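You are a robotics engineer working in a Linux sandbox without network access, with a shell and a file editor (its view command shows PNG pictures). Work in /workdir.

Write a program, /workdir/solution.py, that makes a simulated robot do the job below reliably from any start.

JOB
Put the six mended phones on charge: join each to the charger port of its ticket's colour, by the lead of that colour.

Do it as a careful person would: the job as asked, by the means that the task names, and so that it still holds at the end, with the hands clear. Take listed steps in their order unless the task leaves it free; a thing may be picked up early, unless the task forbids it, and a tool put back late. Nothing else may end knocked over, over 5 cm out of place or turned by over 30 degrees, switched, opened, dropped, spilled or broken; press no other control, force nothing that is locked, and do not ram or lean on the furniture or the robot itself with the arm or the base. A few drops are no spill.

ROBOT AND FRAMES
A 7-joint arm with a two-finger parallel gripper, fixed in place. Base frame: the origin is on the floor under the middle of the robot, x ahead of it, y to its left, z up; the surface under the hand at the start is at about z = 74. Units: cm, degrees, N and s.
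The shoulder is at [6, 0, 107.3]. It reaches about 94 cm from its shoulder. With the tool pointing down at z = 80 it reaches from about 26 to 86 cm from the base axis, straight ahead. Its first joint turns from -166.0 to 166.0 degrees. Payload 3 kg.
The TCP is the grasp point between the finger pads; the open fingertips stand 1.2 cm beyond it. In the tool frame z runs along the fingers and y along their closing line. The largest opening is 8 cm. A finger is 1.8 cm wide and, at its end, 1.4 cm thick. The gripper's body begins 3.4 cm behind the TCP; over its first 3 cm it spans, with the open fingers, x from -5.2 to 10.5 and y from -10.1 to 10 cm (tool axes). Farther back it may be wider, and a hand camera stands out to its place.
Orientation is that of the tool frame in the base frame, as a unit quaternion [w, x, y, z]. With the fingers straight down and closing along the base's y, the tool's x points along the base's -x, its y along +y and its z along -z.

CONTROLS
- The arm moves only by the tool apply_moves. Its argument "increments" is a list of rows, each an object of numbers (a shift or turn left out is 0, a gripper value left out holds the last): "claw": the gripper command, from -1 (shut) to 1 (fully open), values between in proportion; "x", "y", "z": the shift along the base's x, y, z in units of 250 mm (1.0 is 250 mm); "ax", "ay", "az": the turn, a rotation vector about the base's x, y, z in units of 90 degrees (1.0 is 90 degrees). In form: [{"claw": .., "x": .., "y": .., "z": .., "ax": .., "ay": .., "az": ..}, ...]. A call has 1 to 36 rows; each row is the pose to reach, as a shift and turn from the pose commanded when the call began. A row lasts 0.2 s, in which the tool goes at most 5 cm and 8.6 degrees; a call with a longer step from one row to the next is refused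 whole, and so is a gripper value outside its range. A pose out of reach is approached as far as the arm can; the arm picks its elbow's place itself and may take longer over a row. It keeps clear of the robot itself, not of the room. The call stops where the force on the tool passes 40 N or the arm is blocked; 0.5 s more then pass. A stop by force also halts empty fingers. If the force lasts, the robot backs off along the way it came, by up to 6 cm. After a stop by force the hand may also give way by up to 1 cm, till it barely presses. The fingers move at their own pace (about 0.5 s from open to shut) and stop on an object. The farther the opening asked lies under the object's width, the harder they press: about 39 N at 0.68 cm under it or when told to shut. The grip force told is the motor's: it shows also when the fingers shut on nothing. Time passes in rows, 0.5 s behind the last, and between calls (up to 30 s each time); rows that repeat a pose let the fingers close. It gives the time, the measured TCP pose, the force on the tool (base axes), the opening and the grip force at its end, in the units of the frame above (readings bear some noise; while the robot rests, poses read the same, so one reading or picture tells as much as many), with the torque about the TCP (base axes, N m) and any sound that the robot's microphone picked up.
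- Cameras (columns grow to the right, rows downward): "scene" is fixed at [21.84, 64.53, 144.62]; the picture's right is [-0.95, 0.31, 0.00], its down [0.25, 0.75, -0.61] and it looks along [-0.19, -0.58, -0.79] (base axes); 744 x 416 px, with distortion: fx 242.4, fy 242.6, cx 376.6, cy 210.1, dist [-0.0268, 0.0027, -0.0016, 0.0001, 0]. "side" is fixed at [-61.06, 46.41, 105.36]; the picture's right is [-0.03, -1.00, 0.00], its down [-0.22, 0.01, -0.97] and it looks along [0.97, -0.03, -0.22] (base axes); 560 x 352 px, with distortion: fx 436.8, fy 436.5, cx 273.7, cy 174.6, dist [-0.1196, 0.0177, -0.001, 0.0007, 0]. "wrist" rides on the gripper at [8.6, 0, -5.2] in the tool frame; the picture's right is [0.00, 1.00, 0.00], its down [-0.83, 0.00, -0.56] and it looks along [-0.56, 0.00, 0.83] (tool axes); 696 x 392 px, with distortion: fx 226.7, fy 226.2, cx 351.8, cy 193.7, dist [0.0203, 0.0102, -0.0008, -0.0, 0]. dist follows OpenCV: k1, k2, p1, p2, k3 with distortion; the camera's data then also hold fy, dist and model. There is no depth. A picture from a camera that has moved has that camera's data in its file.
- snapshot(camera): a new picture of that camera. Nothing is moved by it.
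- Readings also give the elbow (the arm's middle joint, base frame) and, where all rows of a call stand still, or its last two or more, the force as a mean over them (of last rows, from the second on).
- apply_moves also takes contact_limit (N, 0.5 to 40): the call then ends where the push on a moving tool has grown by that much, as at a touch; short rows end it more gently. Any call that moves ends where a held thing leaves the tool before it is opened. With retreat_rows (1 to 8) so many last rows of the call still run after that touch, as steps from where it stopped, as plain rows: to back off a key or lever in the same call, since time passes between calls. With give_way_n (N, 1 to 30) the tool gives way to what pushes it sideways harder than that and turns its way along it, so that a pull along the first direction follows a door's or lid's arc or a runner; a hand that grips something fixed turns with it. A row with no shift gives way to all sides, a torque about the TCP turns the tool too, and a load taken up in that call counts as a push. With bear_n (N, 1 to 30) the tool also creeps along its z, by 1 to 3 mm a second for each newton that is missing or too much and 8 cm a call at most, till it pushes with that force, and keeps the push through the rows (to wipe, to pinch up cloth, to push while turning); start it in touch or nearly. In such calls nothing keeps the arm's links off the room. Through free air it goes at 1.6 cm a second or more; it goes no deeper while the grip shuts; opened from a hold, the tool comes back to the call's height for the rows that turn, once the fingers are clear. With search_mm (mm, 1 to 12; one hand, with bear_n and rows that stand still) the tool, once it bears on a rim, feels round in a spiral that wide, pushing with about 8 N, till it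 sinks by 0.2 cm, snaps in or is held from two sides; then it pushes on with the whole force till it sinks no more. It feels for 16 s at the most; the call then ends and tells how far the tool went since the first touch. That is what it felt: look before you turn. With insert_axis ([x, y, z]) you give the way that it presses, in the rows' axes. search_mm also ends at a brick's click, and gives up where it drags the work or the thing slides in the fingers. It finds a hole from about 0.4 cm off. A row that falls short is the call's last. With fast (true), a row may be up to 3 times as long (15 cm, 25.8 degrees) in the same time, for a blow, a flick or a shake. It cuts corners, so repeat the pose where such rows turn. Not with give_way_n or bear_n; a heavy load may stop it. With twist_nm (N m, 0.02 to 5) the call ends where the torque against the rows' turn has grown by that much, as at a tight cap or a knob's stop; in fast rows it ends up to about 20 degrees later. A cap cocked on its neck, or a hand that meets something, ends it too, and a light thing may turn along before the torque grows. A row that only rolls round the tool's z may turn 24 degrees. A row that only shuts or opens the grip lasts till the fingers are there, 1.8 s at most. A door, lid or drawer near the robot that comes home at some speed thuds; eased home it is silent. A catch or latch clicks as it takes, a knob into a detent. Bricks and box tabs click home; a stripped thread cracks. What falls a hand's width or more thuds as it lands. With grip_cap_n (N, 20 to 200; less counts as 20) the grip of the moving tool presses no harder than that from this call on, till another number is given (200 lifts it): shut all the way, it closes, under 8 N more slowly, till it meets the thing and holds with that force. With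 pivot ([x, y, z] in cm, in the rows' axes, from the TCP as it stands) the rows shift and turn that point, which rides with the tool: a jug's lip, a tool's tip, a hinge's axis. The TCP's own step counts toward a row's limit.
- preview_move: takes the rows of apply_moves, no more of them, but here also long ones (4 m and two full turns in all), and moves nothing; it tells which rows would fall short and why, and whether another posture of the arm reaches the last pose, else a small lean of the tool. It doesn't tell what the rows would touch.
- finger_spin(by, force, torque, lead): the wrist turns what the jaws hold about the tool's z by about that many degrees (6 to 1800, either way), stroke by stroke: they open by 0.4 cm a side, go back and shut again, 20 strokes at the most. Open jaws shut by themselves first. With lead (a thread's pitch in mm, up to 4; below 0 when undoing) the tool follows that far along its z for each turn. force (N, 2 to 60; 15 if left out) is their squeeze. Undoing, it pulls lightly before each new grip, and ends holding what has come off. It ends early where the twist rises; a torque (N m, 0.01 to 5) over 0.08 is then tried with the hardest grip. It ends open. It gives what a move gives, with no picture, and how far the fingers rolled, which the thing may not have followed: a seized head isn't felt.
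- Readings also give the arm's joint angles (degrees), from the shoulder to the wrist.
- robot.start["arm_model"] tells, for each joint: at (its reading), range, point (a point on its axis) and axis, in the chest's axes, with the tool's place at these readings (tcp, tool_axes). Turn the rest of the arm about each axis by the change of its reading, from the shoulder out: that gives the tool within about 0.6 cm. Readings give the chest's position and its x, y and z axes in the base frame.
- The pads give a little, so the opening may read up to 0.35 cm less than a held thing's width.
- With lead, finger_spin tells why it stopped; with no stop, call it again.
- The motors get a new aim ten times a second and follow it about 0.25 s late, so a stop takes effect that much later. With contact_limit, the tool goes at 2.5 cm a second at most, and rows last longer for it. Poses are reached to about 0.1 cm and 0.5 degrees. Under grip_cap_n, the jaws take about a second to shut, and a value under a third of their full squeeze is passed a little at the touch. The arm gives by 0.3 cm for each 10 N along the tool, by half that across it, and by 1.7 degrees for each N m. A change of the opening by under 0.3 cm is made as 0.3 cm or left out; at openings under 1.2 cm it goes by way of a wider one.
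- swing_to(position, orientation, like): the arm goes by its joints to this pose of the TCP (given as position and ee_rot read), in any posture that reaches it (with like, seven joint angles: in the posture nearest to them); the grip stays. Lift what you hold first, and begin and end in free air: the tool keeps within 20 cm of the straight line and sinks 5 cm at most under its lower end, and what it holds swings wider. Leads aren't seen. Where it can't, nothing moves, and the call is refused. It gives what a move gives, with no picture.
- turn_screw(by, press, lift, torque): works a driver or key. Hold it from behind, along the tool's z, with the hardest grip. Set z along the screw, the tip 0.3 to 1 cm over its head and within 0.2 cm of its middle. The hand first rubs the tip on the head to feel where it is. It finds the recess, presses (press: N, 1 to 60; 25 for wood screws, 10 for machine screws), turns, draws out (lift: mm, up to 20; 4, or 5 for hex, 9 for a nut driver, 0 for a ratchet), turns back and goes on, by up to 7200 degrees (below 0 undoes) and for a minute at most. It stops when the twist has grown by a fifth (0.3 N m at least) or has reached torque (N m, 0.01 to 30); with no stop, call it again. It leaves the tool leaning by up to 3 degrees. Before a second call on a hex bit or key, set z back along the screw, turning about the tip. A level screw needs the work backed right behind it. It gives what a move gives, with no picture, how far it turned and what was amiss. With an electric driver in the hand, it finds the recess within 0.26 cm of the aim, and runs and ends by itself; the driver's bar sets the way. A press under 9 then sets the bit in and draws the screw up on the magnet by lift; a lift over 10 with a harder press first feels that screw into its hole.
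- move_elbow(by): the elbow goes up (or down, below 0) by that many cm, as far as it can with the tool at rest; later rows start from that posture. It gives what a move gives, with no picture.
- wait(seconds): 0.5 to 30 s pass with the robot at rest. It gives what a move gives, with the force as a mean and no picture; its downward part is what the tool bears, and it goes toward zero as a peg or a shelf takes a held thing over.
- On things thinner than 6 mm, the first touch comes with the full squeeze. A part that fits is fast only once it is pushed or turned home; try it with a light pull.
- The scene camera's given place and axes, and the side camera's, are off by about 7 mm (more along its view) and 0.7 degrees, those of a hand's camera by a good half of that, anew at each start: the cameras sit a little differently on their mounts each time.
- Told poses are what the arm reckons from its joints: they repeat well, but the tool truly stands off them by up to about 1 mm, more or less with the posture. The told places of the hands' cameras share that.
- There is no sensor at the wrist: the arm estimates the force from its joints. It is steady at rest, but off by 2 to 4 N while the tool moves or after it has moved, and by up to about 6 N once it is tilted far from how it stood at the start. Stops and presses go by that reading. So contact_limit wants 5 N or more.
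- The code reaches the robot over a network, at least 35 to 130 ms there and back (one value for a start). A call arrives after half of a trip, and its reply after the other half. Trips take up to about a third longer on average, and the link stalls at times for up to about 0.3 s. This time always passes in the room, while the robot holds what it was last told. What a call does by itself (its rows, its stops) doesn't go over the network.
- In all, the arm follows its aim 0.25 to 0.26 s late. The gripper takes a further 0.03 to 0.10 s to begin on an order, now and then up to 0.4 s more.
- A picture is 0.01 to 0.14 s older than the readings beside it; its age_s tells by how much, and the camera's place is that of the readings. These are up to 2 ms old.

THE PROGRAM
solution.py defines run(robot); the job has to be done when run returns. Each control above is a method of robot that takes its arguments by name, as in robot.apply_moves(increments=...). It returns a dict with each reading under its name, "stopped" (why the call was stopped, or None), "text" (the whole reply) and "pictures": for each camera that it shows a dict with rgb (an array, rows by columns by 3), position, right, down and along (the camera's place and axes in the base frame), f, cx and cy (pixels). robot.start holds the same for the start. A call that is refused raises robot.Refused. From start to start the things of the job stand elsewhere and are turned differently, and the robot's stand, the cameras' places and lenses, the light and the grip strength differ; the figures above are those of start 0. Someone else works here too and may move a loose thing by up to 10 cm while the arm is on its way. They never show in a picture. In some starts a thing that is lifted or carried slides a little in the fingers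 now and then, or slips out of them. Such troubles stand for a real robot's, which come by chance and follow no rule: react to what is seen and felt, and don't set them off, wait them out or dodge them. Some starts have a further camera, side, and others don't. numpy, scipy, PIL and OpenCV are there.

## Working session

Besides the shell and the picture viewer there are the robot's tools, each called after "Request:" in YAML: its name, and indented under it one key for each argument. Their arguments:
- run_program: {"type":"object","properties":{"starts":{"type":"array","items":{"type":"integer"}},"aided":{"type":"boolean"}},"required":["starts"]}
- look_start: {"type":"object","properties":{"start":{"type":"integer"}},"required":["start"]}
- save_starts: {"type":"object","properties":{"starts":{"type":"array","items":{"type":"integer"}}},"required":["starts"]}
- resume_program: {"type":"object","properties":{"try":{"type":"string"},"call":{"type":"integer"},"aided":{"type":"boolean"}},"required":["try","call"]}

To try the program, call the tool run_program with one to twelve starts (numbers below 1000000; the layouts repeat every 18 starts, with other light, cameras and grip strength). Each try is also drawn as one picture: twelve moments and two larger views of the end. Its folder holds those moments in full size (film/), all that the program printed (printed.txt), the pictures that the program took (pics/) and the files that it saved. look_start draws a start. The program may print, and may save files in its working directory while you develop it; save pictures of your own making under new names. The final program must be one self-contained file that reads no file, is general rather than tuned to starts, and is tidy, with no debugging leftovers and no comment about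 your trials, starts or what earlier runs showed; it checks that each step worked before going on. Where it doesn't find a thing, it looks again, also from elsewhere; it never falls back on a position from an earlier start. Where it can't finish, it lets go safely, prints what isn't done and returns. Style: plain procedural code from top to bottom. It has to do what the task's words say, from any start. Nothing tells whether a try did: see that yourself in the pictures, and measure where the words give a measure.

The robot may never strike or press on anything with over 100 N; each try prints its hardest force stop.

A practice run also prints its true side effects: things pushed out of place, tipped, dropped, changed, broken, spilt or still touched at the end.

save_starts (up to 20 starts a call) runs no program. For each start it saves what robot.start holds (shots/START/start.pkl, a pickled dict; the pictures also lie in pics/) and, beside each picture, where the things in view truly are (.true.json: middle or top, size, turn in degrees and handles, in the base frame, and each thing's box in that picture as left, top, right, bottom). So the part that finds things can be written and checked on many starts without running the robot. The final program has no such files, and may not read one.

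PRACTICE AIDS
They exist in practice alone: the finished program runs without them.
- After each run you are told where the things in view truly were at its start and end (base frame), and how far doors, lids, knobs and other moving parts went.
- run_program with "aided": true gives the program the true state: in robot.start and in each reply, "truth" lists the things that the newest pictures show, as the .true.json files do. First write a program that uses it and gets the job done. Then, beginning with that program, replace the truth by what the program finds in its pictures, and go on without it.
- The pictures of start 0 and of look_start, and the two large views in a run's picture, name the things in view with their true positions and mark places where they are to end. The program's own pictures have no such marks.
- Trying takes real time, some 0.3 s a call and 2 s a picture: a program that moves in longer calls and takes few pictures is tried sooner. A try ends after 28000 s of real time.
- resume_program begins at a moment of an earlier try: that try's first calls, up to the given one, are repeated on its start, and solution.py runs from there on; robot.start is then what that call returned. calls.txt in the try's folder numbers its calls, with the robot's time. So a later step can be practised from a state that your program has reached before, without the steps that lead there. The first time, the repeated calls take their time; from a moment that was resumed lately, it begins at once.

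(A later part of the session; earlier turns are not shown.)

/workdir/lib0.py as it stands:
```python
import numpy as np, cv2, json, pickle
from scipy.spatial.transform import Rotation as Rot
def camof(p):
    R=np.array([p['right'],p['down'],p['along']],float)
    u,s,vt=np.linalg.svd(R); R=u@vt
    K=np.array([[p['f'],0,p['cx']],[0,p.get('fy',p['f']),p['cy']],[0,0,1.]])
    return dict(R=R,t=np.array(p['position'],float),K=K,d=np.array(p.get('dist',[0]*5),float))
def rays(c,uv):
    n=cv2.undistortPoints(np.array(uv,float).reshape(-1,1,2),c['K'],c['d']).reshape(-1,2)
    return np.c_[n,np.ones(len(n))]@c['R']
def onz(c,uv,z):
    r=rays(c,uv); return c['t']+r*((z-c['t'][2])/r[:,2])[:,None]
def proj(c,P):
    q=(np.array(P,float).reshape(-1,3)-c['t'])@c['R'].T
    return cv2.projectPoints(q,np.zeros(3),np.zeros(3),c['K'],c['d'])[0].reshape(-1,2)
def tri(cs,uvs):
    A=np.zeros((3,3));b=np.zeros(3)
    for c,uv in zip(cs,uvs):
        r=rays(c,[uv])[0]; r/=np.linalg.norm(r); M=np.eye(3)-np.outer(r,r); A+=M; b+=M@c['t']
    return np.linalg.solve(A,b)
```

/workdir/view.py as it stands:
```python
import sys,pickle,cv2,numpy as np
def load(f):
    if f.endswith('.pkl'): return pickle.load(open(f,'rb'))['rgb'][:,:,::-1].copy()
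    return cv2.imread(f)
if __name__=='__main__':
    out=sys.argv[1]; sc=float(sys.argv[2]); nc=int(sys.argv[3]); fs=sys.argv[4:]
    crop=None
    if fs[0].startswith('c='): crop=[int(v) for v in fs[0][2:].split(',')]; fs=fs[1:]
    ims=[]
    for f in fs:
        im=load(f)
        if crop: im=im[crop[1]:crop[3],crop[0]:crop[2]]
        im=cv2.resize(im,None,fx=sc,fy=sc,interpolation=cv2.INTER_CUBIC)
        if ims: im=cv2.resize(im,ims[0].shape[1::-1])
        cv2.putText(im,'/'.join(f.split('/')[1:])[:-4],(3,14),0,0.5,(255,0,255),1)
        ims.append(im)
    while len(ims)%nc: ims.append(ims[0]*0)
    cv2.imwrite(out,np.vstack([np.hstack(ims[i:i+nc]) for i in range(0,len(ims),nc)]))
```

View /workdir/v/a.png

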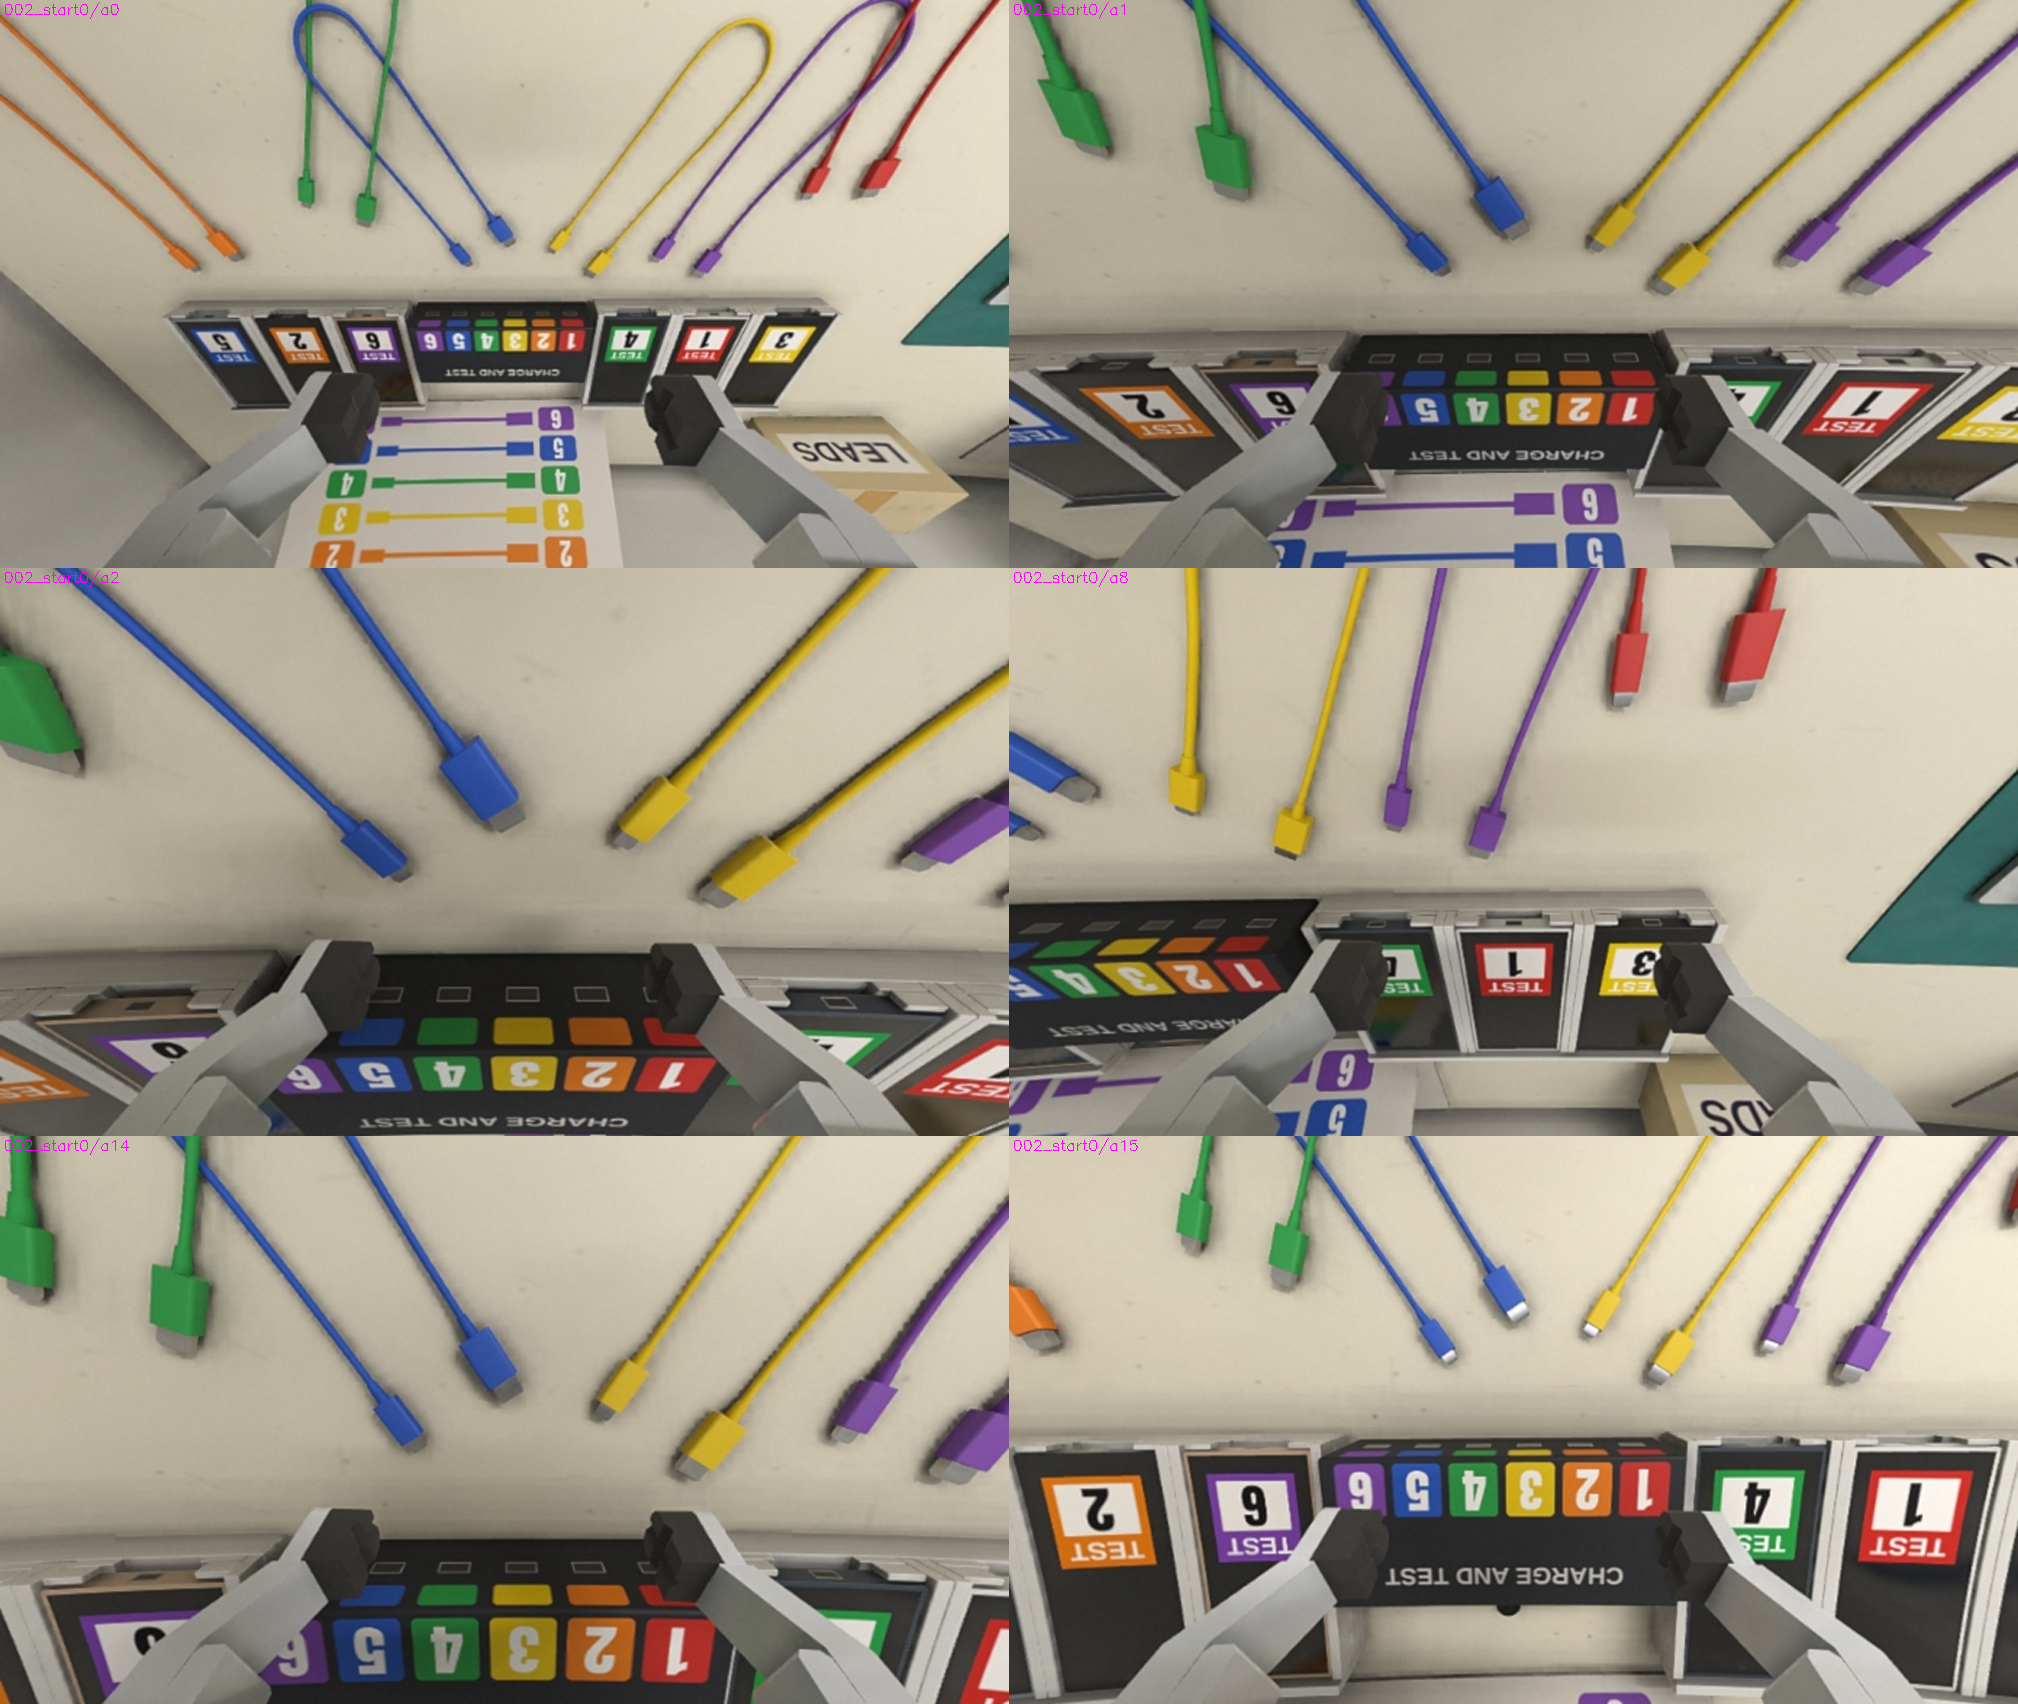

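View /workdir/v/b.png

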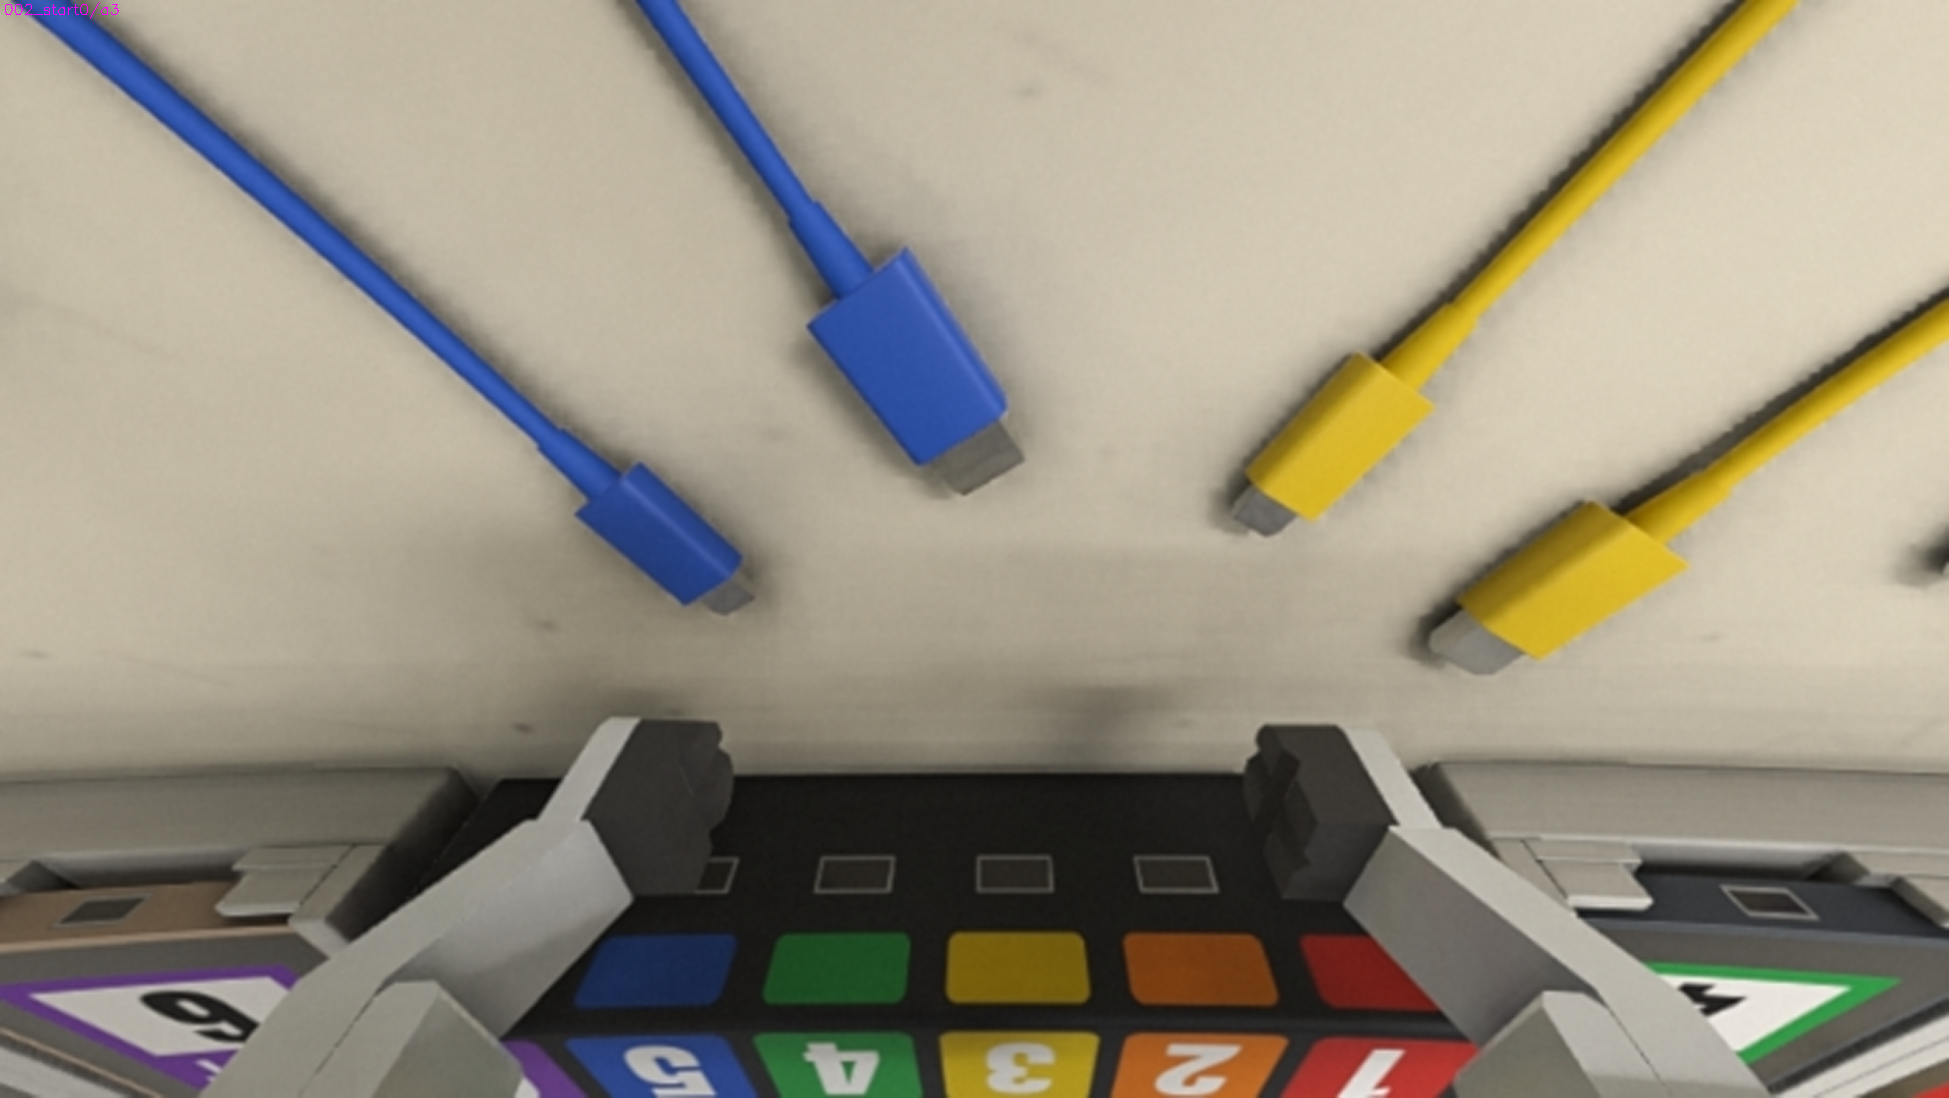

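View /workdir/v/c.png

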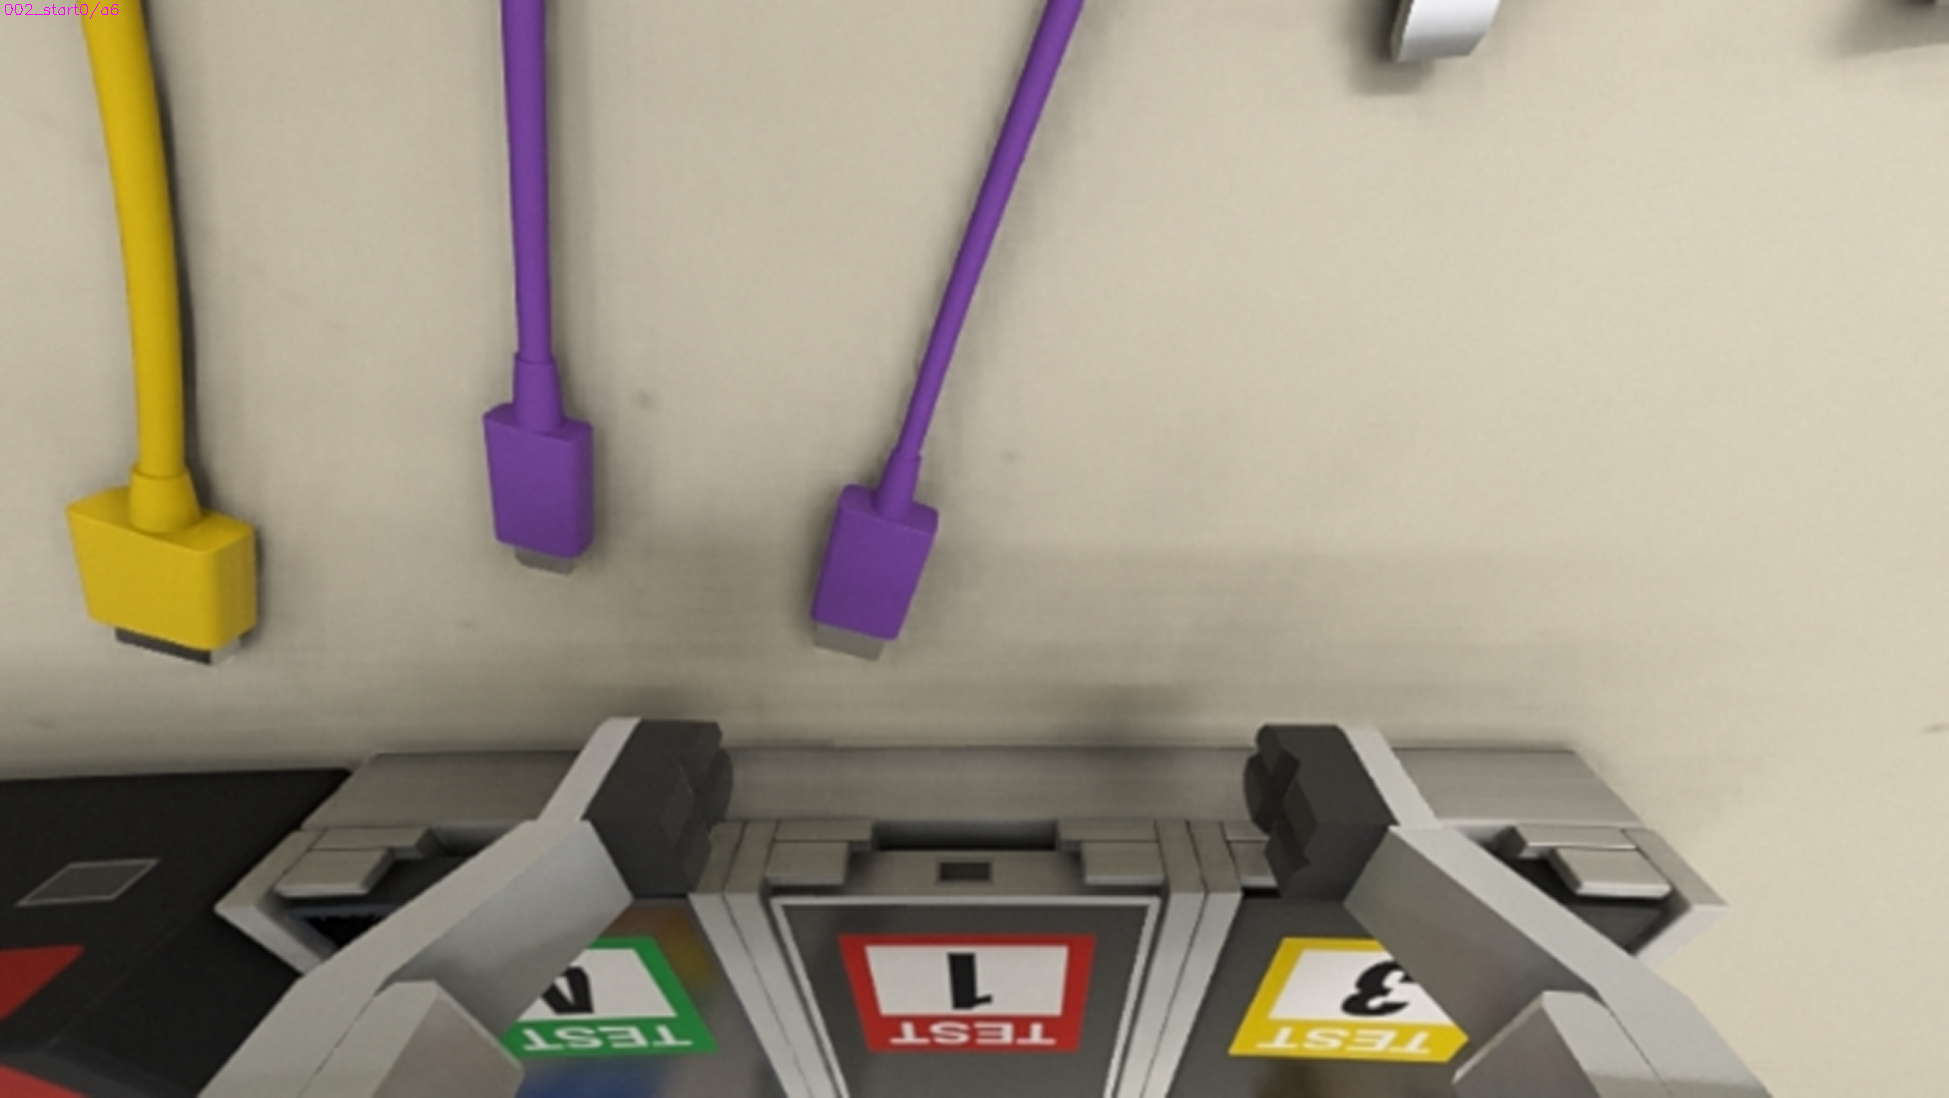

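```bash
cd /workdir; R=runs/002_start0; python3 view.py v/b.png 3.5 2 c=210,230,490,392 $R/a5.pkl $R/a7.pkl $R/a10.pkl $R/a11.pkl $R/a12.pkl $R/closed.pkl; cat > ba0.py <<'E'
from lib0 import *
from scipy.optimize import least_squares
R='runs/002_start0/'
names=[f'a{i}' for i in range(17)]
P=[pickle.load(open(R+n+'.pkl','rb')) for n in names]
for p in P[:5]:
    r=p['reading']; w,x,y,z=r['ee_rot']; Rt=Rot.from_quat([x,y,z,w]).as_matrix()
    c=camof(p)
    print(Rt.T@(c['t']-r['position']), (c['R']@Rt).round(4).tolist(), p['position'],p['right'],p['age_s'])
    print(r['position'],r['ee_rot'],r['grip_width'])
print(P[3]['reading']['truth'])
E
python3 ba0.py
```

```text
[ 8.69574195 -0.04774869 -5.26789257] [[-0.001, 1.0, -0.0028], [-0.8274, -0.0024, -0.5616], [-0.5616, 0.0018, 0.8274]] [ 18.24  41.33 105.29] [-0.6978  0.7163  0.0043] 0.042
[24.41, 47.43, 99.99] [-0.002, -0.377, 0.926, 0.0] 8.0
[ 8.66680927 -0.11232979 -5.3080975 ] [[-0.0015, 1.0, -0.0027], [-0.8275, -0.0027, -0.5615], [-0.5615, 0.0014, 0.8275]] [23.96 46.87 91.28] [-0.6956  0.7185  0.0042] 0.04
[30.08, 52.98, 85.94] [-0.002, -0.376, 0.927, 0.0] 8.0
[ 8.70365819 -0.02292144 -5.29780225] [[0.0001, 1.0, -0.002], [-0.827, -0.001, -0.5621], [-0.5621, 0.0017, 0.827]] [25.34 48.26 85.31] [-0.6954  0.7186  0.0035] 0.03
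[31.56, 54.32, 79.98] [-0.002, -0.375, 0.927, 0.0] 8.0
[ 8.67911447 -0.04644381 -5.2913434 ] [[-0.0, 1.0, -0.0033], [-0.8269, -0.0019, -0.5624], [-0.5624, 0.0027, 0.8269]] [26.44 49.29 83.32] [-0.6953  0.7188  0.0029] 0.038
[32.63, 55.34, 77.99] [-0.002, -0.375, 0.927, -0.001] 8.0
[ 8.68098824 -0.03356294 -5.31343736] [[-0.0004, 1.0, -0.004], [-0.8286, -0.0025, -0.5599], [-0.5599, 0.003, 0.8286]] [22.26 53.64 83.28] [-0.695   0.719   0.0021] 0.021
[28.48, 59.69, 77.96] [0.0, -0.375, 0.927, -0.001] 8.0
[{'name': 'yellow lead', 'centre': [13.6, 55.9, 74.2], 'corners': [[23.0, 60.8, 74.4], [5.2, 56.0, 74.2], [5.9, 52.2, 74.2], [24.4, 55.8, 74.3]], 'top_z': 74.4}, {'name': 'wide yellow plug', 'centre': [24.9, 61.3, 74.4], 'size': [1.6, 0.8, 4.3], 'yaw': -77.0, 'tilt': 90, 'foot_top_z': [74.0, 74.8]}, {'name': 'slim yellow plug', 'centre': [26.0, 56.2, 74.3], 'size': [1.2, 0.7, 3.8], 'yaw': -77.0, 'tilt': 90, 'foot_top_z': [74.0, 74.7]}, {'name': 'red lead', 'centre': [-4.4, 61.1, 74.3], 'corners': [[4.8, 66.8, 74.3], [0.9, 69.9, 74.4], [-11.8, 56.6, 74.1], [-8.9, 53.9, 74.1]], 'top_z': 74.6}, {'name': 'wide red plug', 'centre': [2.2, 71.4, 74.4], 'size': [1.6, 0.8, 4.3], 'yaw': -41.0, 'tilt': 90, 'foot_top_z': [74.0, 74.8]}, {'name': 'slim red plug', 'centre': [6.0, 68.1, 74.3], 'size': [1.2, 0.7, 3.8], 'yaw': -45.0, 'tilt': 90, 'foot_top_z': [74.0, 74.7]}, {'name': 'green lead', 'centre': [27.2, 32.8, 74.3], 'corners': [[35.3, 39.3, 74.6], [18.8, 31.2, 74.2], [20.4, 27.7, 74.2], [38.0, 34.5, 74.3]], 'top_z': 74.6}, {'name': 'wide green plug', 'centre': [37.1, 40.1, 74.5], 'size': [1.6, 0.8, 4.3], 'yaw': -66.0, 'tilt': 88, 'foot_top_z': [74.0, 75.0]}, {'name': 'slim green plug', 'centre': [39.5, 35.2, 74.3], 'size': [1.2, 0.7, 3.8], 'yaw': -65.0, 'tilt': 90, 'foot_top_z': [74.0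, 74.7]}, {'name': 'purple lead', 'centre': [6.7, 62.3, 74.3], 'corners': [[15.0, 68.5, 74.4], [-1.8, 61.1, 74.3], [-0.3, 57.6, 74.2], [17.5, 63.9, 74.3]], 'top_z': 74.6}, {'name': 'wide purple plug', 'centre': [16.8, 69.3, 74.4], 'size': [1.6, 0.8, 4.3], 'yaw': -65.0, 'tilt': 90, 'foot_top_z': [74.0, 74.8]}, {'name': 'slim purple plug', 'centre': [19.1, 64.6, 74.3], 'size': [1.2, 0.7, 3.8], 'yaw': -65.0, 'tilt': 90, 'foot_top_z': [74.0, 74.7]}, {'name': 'orange lead', 'centre': [47.8, 19.9, 74.2], 'corners': [[54.7, 28.0, 74.3], [50.0, 30.2, 74.4], [42.3, 13.4, 74.2], [45.7, 11.5, 74.2]], 'top_z': 74.4}, {'name': 'wide orange plug', 'centre': [50.9, 31.9, 74.4], 'size': [1.6, 0.8, 4.3], 'yaw': -27.0, 'tilt': 90, 'foot_top_z': [74.0, 74.8]}, {'name': 'slim orange plug', 'centre': [55.5, 29.6, 74.3], 'size': [1.2, 0.7, 3.8], 'yaw': -27.0, 'tilt': 90, 'foot_top_z': [74.0, 74.7]}, {'name': 'blue lead', 'centre': [29.5, 38.5, 74.3], 'corners': [[34.4, 48.1, 74.3], [29.2, 49.0, 74.4], [25.7, 30.9, 74.4], [29.4, 30.0, 74.6]], 'top_z': 74.6}]
```

View /workdir/v/b.png

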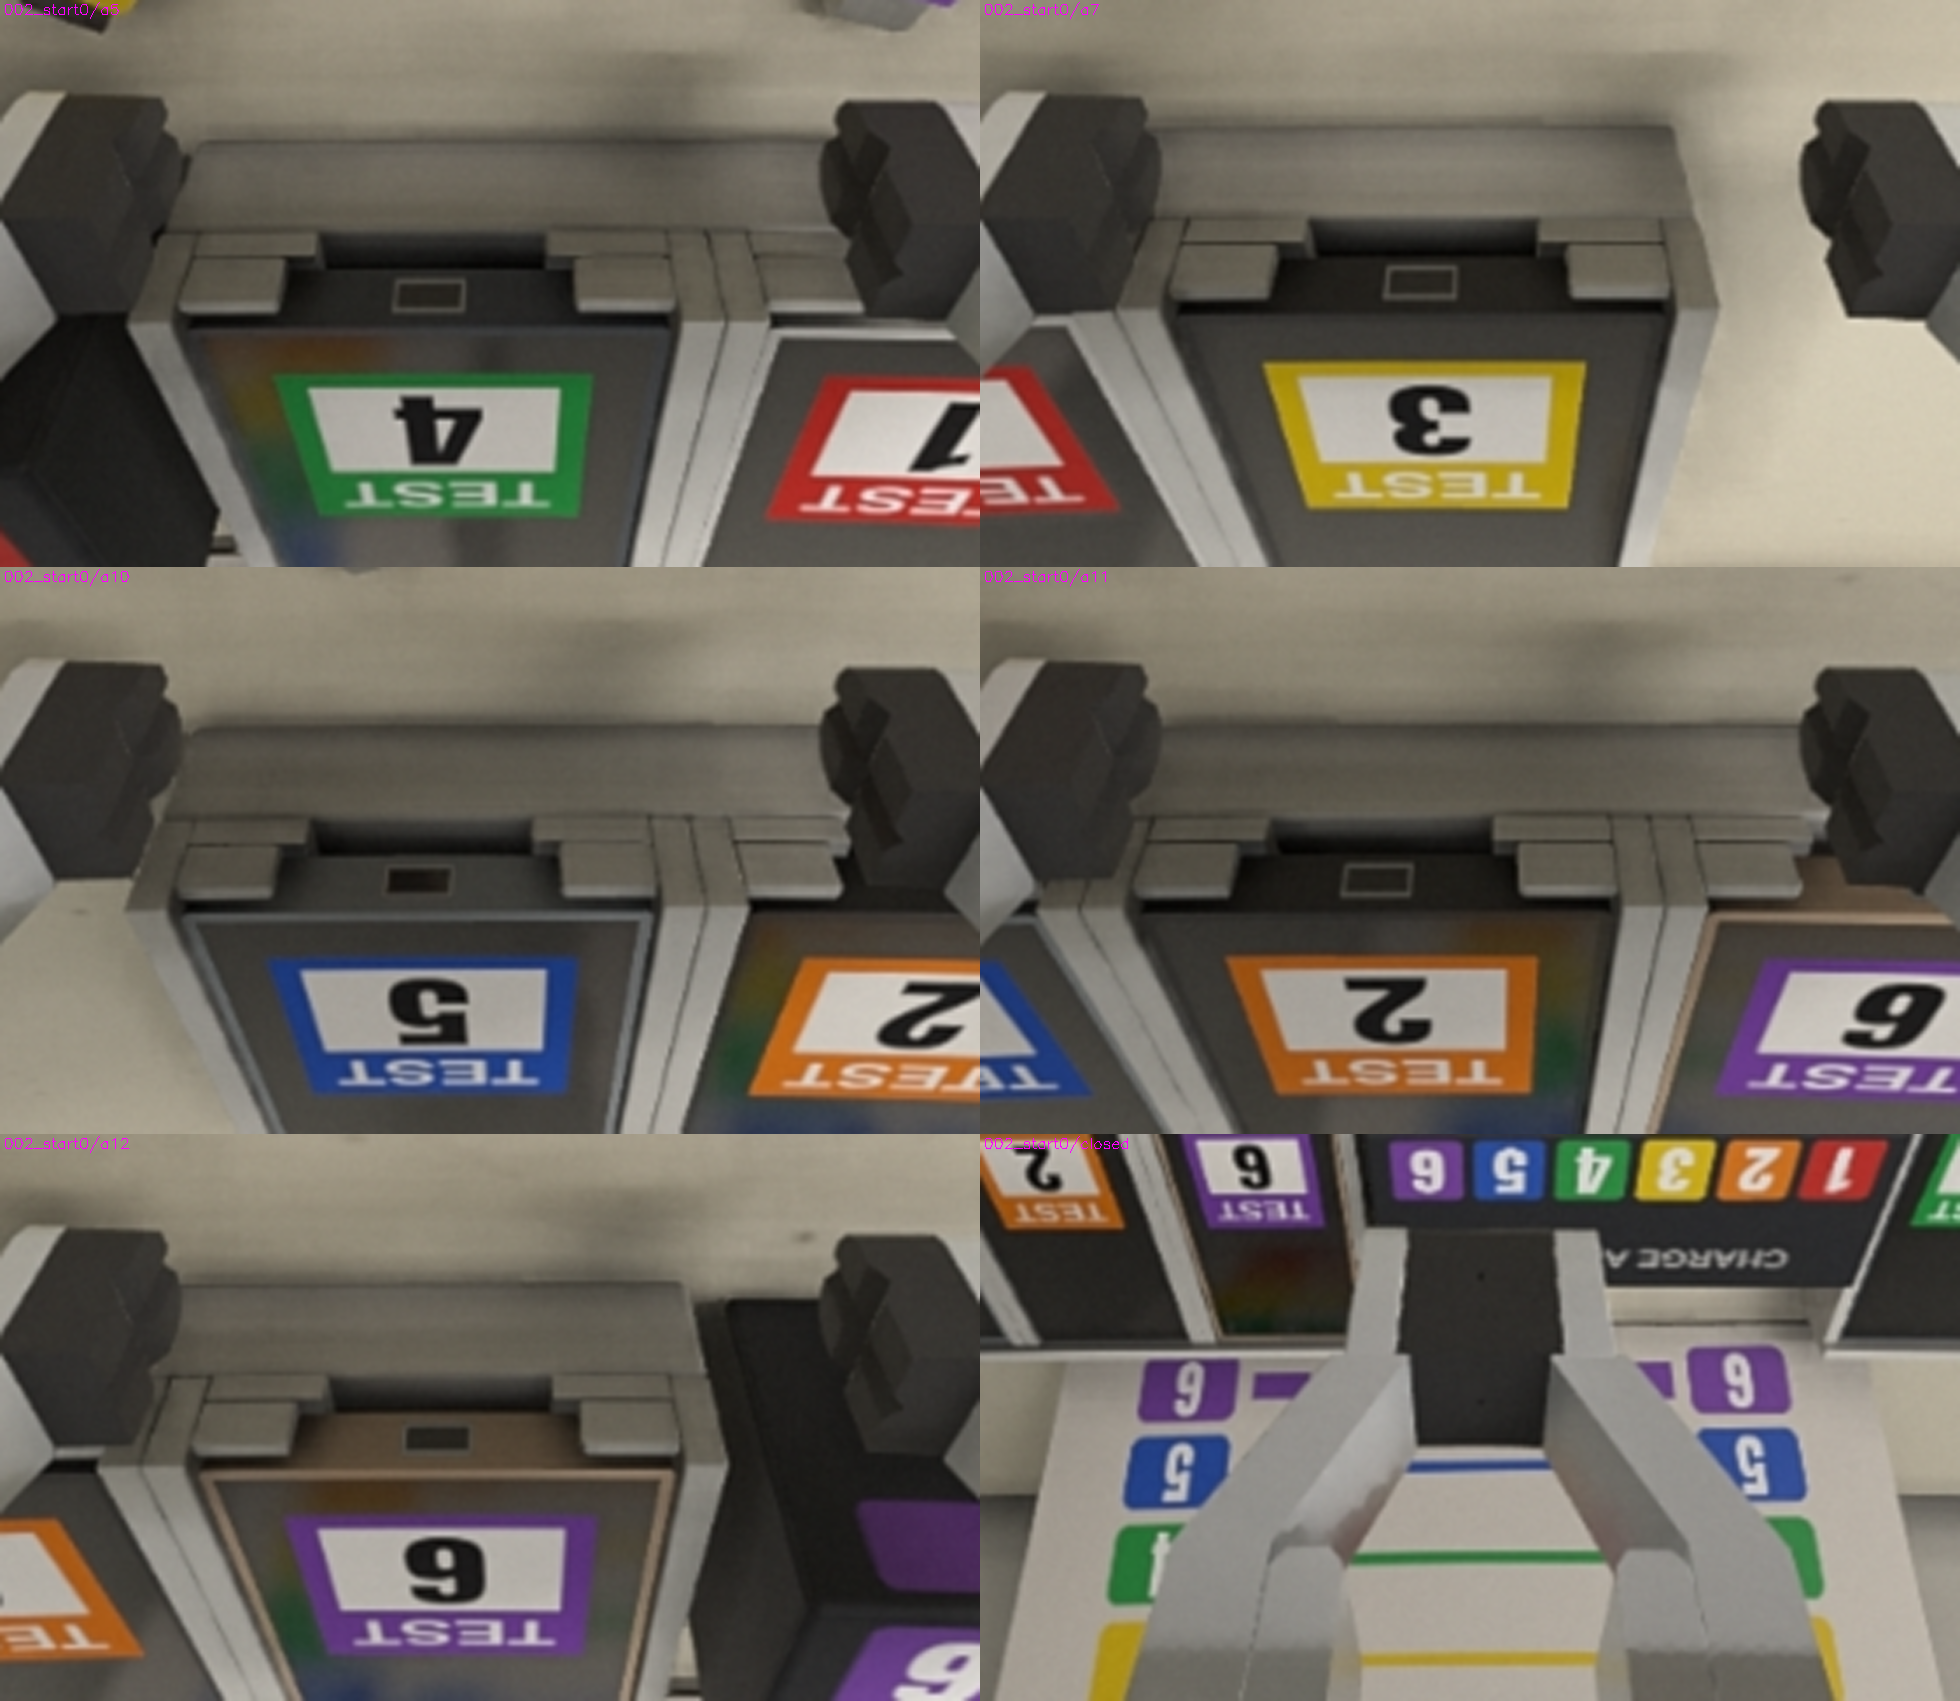

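```bash
cd /workdir; cat > ba0.py <<'E'
from lib0 import *
from scipy.optimize import least_squares
R='runs/002_start0/'
names=[f'a{i}' for i in range(17)]+['closed']
P=[pickle.load(open(R+n+'.pkl','rb')) for n in names]
C=[camof(p) for p in P]
def fix(c,x):
    d=dict(c); d['R']=Rot.from_rotvec(x[3:6]).as_matrix()@c['R']; d['t']=c['t']+x[:3]@c['R']; return d
yaw=44.2
n=np.array([np.cos(np.radians(yaw)),np.sin(np.radians(yaw)),0]); l=np.array([-n[1],n[0],0]); Z=np.array([0,0,1.])
O=np.array([34.44,57.15,0]); B=np.array([n,l,Z])
hues=dict(r=0,o=13,y=25,g=65,b=111,p=136)
def blobs(p):
    hsv=cv2.cvtColor(p['rgb'],cv2.COLOR_RGB2HSV).astype(int); out=[]
    for k,h in hues.items():
        dh=np.abs((hsv[...,0]-h+90)%180-90)
        m=((dh<(7 if k in 'roy' else 12))&(hsv[...,1]>120)&(hsv[...,2]>50)).astype(np.uint8)
        for c in cv2.findContours(m,cv2.RETR_EXTERNAL,cv2.CHAIN_APPROX_NONE)[0]:
            if cv2.contourArea(c)>60: out.append((k,c.reshape(-1,2)))
    return out
if __name__=='__main__':
  for i in [0,1,8,9,15,16]:
    for k,c in blobs(P[i]):
        w=(onz(C[i],c,77.9)-O)@B.T
        if w[:,0].min()>-1 and w[:,0].max()<12: print(i,k,w.min(0).round(2)[:2],w.max(0).round(2)[:2])
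E
python3 ba0.py
```

```text
0 r [ 1.68 19.5 ] [ 7.7  25.02]
0 r [0.63 5.48] [5.75 8.59]
0 o [  1.73 -26.54] [  7.74 -21.19]
0 o [0.62 2.23] [5.74 5.46]
0 y [ 1.64 27.98] [ 7.84 33.67]
0 y [ 0.62 -0.89] [5.73 2.16]
0 g [ 1.69 11.15] [ 7.47 16.47]
0 g [ 0.81 -3.7 ] [ 1.87 -1.47]
0 b [ 2.28 -7.42] [ 5.7  -4.31]
0 b [  1.84 -34.62] [  7.38 -29.56]
0 b [ 0.8  -6.91] [ 1.86 -4.48]
1 r [2.82 5.75] [6.41 8.9 ]
1 r [ 1.61 19.27] [ 7.39 24.46]
1 r [0.79 5.4 ] [2.26 8.36]
1 o [2.81 2.31] [6.41 5.51]
1 o [  1.55 -25.69] [  7.19 -20.72]
1 o [0.78 2.25] [2.26 5.09]
1 y [ 2.79 -1.02] [6.4  2.09]
1 y [ 1.61 27.69] [ 7.51 32.65]
1 y [ 0.76 -0.83] [2.24 1.77]
1 g [ 2.9  -4.37] [ 6.37 -1.38]
1 g [ 1.67 12.7 ] [ 5.97 15.97]
1 g [ 0.75 -3.95] [ 2.08 -1.52]
1 b [  1.89 -32.69] [  6.93 -28.85]
1 b [ 2.74 -7.75] [ 6.33 -4.71]
1 b [ 0.7  -7.26] [ 2.18 -4.55]
1 p [ 3.27 -9.16] [ 6.09 -8.18]
1 p [  1.73 -17.51] [  6.65 -12.96]
8 r [2.43 3.92] [5.98 6.97]
8 r [ 1.29 20.13] [ 6.97 25.18]
8 r [0.39 4.79] [1.91 8.19]
8 o [2.37 0.58] [6.06 3.73]
8 o [0.41 1.51] [1.91 5.21]
8 y [ 7.14 12.53] [ 9.17 15.39]
8 y [ 2.37 -2.69] [6.03 0.42]
8 y [ 1.21 28.34] [ 6.99 32.7 ]
8 y [ 0.41 -1.74] [1.9  2.24]
8 g [ 2.5  -5.83] [ 5.83 -3.02]
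8 g [ 1.34 13.44] [ 6.83 16.89]
8 g [ 0.54 -4.59] [ 1.78 -1.06]
8 b [ 2.53 -9.02] [ 5.92 -6.23]
8 b [ 0.48 -5.98] [ 1.78 -3.91]
9 o [3.12 4.78] [6.9  8.26]
9 o [  1.9  -27.07] [  8.16 -21.43]
9 o [0.94 2.45] [2.63 6.08]
9 y [  7.96 -23.65] [ 10.08 -21.38]
9 y [3.09 1.4 ] [6.95 4.81]
9 y [ 0.98 -0.73] [2.67 3.65]
9 g [ 3.26 -1.96] [6.75 1.08]
9 g [ 1.17 -3.51] [ 2.51 -0.02]
9 b [ 3.24 -5.46] [ 6.78 -2.32]
9 b [  1.97 -33.09] [  7.47 -30.28]
9 b [ 1.11 -6.8 ] [ 2.6  -3.28]
9 p [  4.92 -16.53] [  7.28 -13.86]
9 p [ 3.47 -8.74] [ 6.48 -5.91]
9 p [  1.97 -18.77] [  7.28 -14.37]
9 p [ 1.28 -9.73] [ 2.35 -6.85]
15 r [ 2.25 19.79] [ 8.03 24.99]
15 r [1.88 5.83] [5.29 8.84]
15 r [1.1  5.73] [1.53 8.31]
15 o [  2.47 -26.4 ] [  8.22 -21.32]
15 o [1.88 2.41] [5.39 5.52]
15 o [1.1  2.46] [1.53 5.06]
15 y [ 1.88 -0.92] [5.4  2.17]
15 y [ 1.09 -0.74] [1.62 1.87]
15 g [ 2.37 11.29] [ 8.01 16.42]
15 g [ 1.96 -4.23] [ 5.3  -1.26]
15 b [ 1.95 -7.56] [ 5.38 -4.57]
15 b [ 1.26 -6.89] [ 1.52 -4.7 ]
15 p [  2.51 -18.02] [  8.08 -13.08]
15 p [  2.12 -10.79] [ 5.   -7.99]
16 r [ 2.11 19.95] [ 7.8 25.1]
16 r [1.72 4.56] [4.67 7.57]
16 r [0.94 5.21] [1.38 7.78]
16 o [1.7 1.2] [5.25 4.29]
16 o [0.93 1.95] [1.45 4.72]
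16 y [ 2.07 28.4 ] [ 7.8  33.65]
16 y [ 1.75 -2.09] [5.23 0.98]
16 y [ 1.   -1.28] [1.43 1.58]
16 g [ 2.19 11.56] [ 7.8  16.57]
16 g [ 1.8  -5.34] [ 5.2 -2.4]
16 b [ 1.78 -8.63] [ 5.26 -5.69]
16 p [  1.89 -11.86] [ 5.16 -9.05]
```

```bash
cd /workdir; cat > ba1.py <<'E'
from ba0 import *
def T(idx,uvs): return ((tri([C[i] for i in idx],uvs)-O)@B.T).round(2)
# a3 at 2.8; a2 in mosaic 1.45 offset y 568 ; a1 offset x 1009; a15 offset 1009,1136
f3=lambda x,y:(np.array([x,y])+.5)/2.8-.5
f2=lambda x,y:(np.array([x,y-568])+.5)/1.45-.5
f1=lambda x,y:(np.array([x-1009,y])+.5)/1.45-.5
f15=lambda x,y:(np.array([x-1009,y-1136])+.5)/1.45-.5
f8=lambda x,y:(np.array([x-1009,y-568])+.5)/1.45-.5
print('port y',T([3,2,1,15,8],[f3(1014,874),f2(522,994),f1(1528,358),f15(1530,1446),f8(1155,926)]))
print('port g',T([3,2,1,15,8],[f3(856,874),f2(454,994),f1(1479,358),f15(1478,1446),f8(1099,927)]))
print('flabel y',T([3,2,1,15,8],[f3(1018,967),f2(523,1031),f1(1528,378),f15(1530,1453),f8(1129,947)]))
print('tlabel y',T([2,1,15,8],[f2(525,1074),f1(1528,409),f15(1530,1489),f8(1113,979)]))
print('ph1 port',T([6,8],[f3(965,872),f8(1513,922)]))
print('ph1 ticket',T([6,8,15],[f3(838,936),f8(1474,944),f15(1869,1471)]),T([6,8,15],[f3(1096,936),f8(1553,944),f15(1972,1471)]),T([6,8,15],[f3(1079,1051),f8(1550,996),f15(1951,1563)]))
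def onA(i,uv,a):
    c=C[i]; r=rays(c,[uv])[0]@B.T; t=(c['t']-O)@B.T; return (t+r*(a-t[0])/r[0]).round(2)
for uv in [(820,857),(893,857),(893,891),(816,891),(948,933),(1087,933),(1090,1002),(946,1002),(1000,772)]: print(onA(3,f3(*uv),0.15))
for uv in [(936,861),(993,861),(993,883),(936,883)]: print(onA(6,f3(*uv),0.15))
E
python3 ba1.py
```

```text
port y [ 1.18  0.52 76.54]
port g [ 1.2  -2.62 76.49]
flabel y [ 1.21  0.51 78.13]
tlabel y [ 2.54  0.45 79.33]
ph1 port [ 0.51 22.58 76.98]
ph1 ticket [ 2.41 20.1  77.29] [ 2.34 25.18 77.35] [ 8.05 25.25 77.32]
[ 0.15 -3.12 76.79]
[ 0.15 -1.78 76.81]
[ 0.15 -1.71 77.42]
[ 0.15 -3.06 77.41]
[ 0.15 -0.71 78.11]
[ 0.15  1.61 78.12]
[ 0.15  1.52 79.09]
[ 0.15 -0.69 79.08]
[ 0.15  0.23 75.  ]
[ 0.15 22.06 76.98]
[ 0.15 23.1  76.98]
[ 0.15 23.09 77.38]
[ 0.15 22.09 77.37]
```

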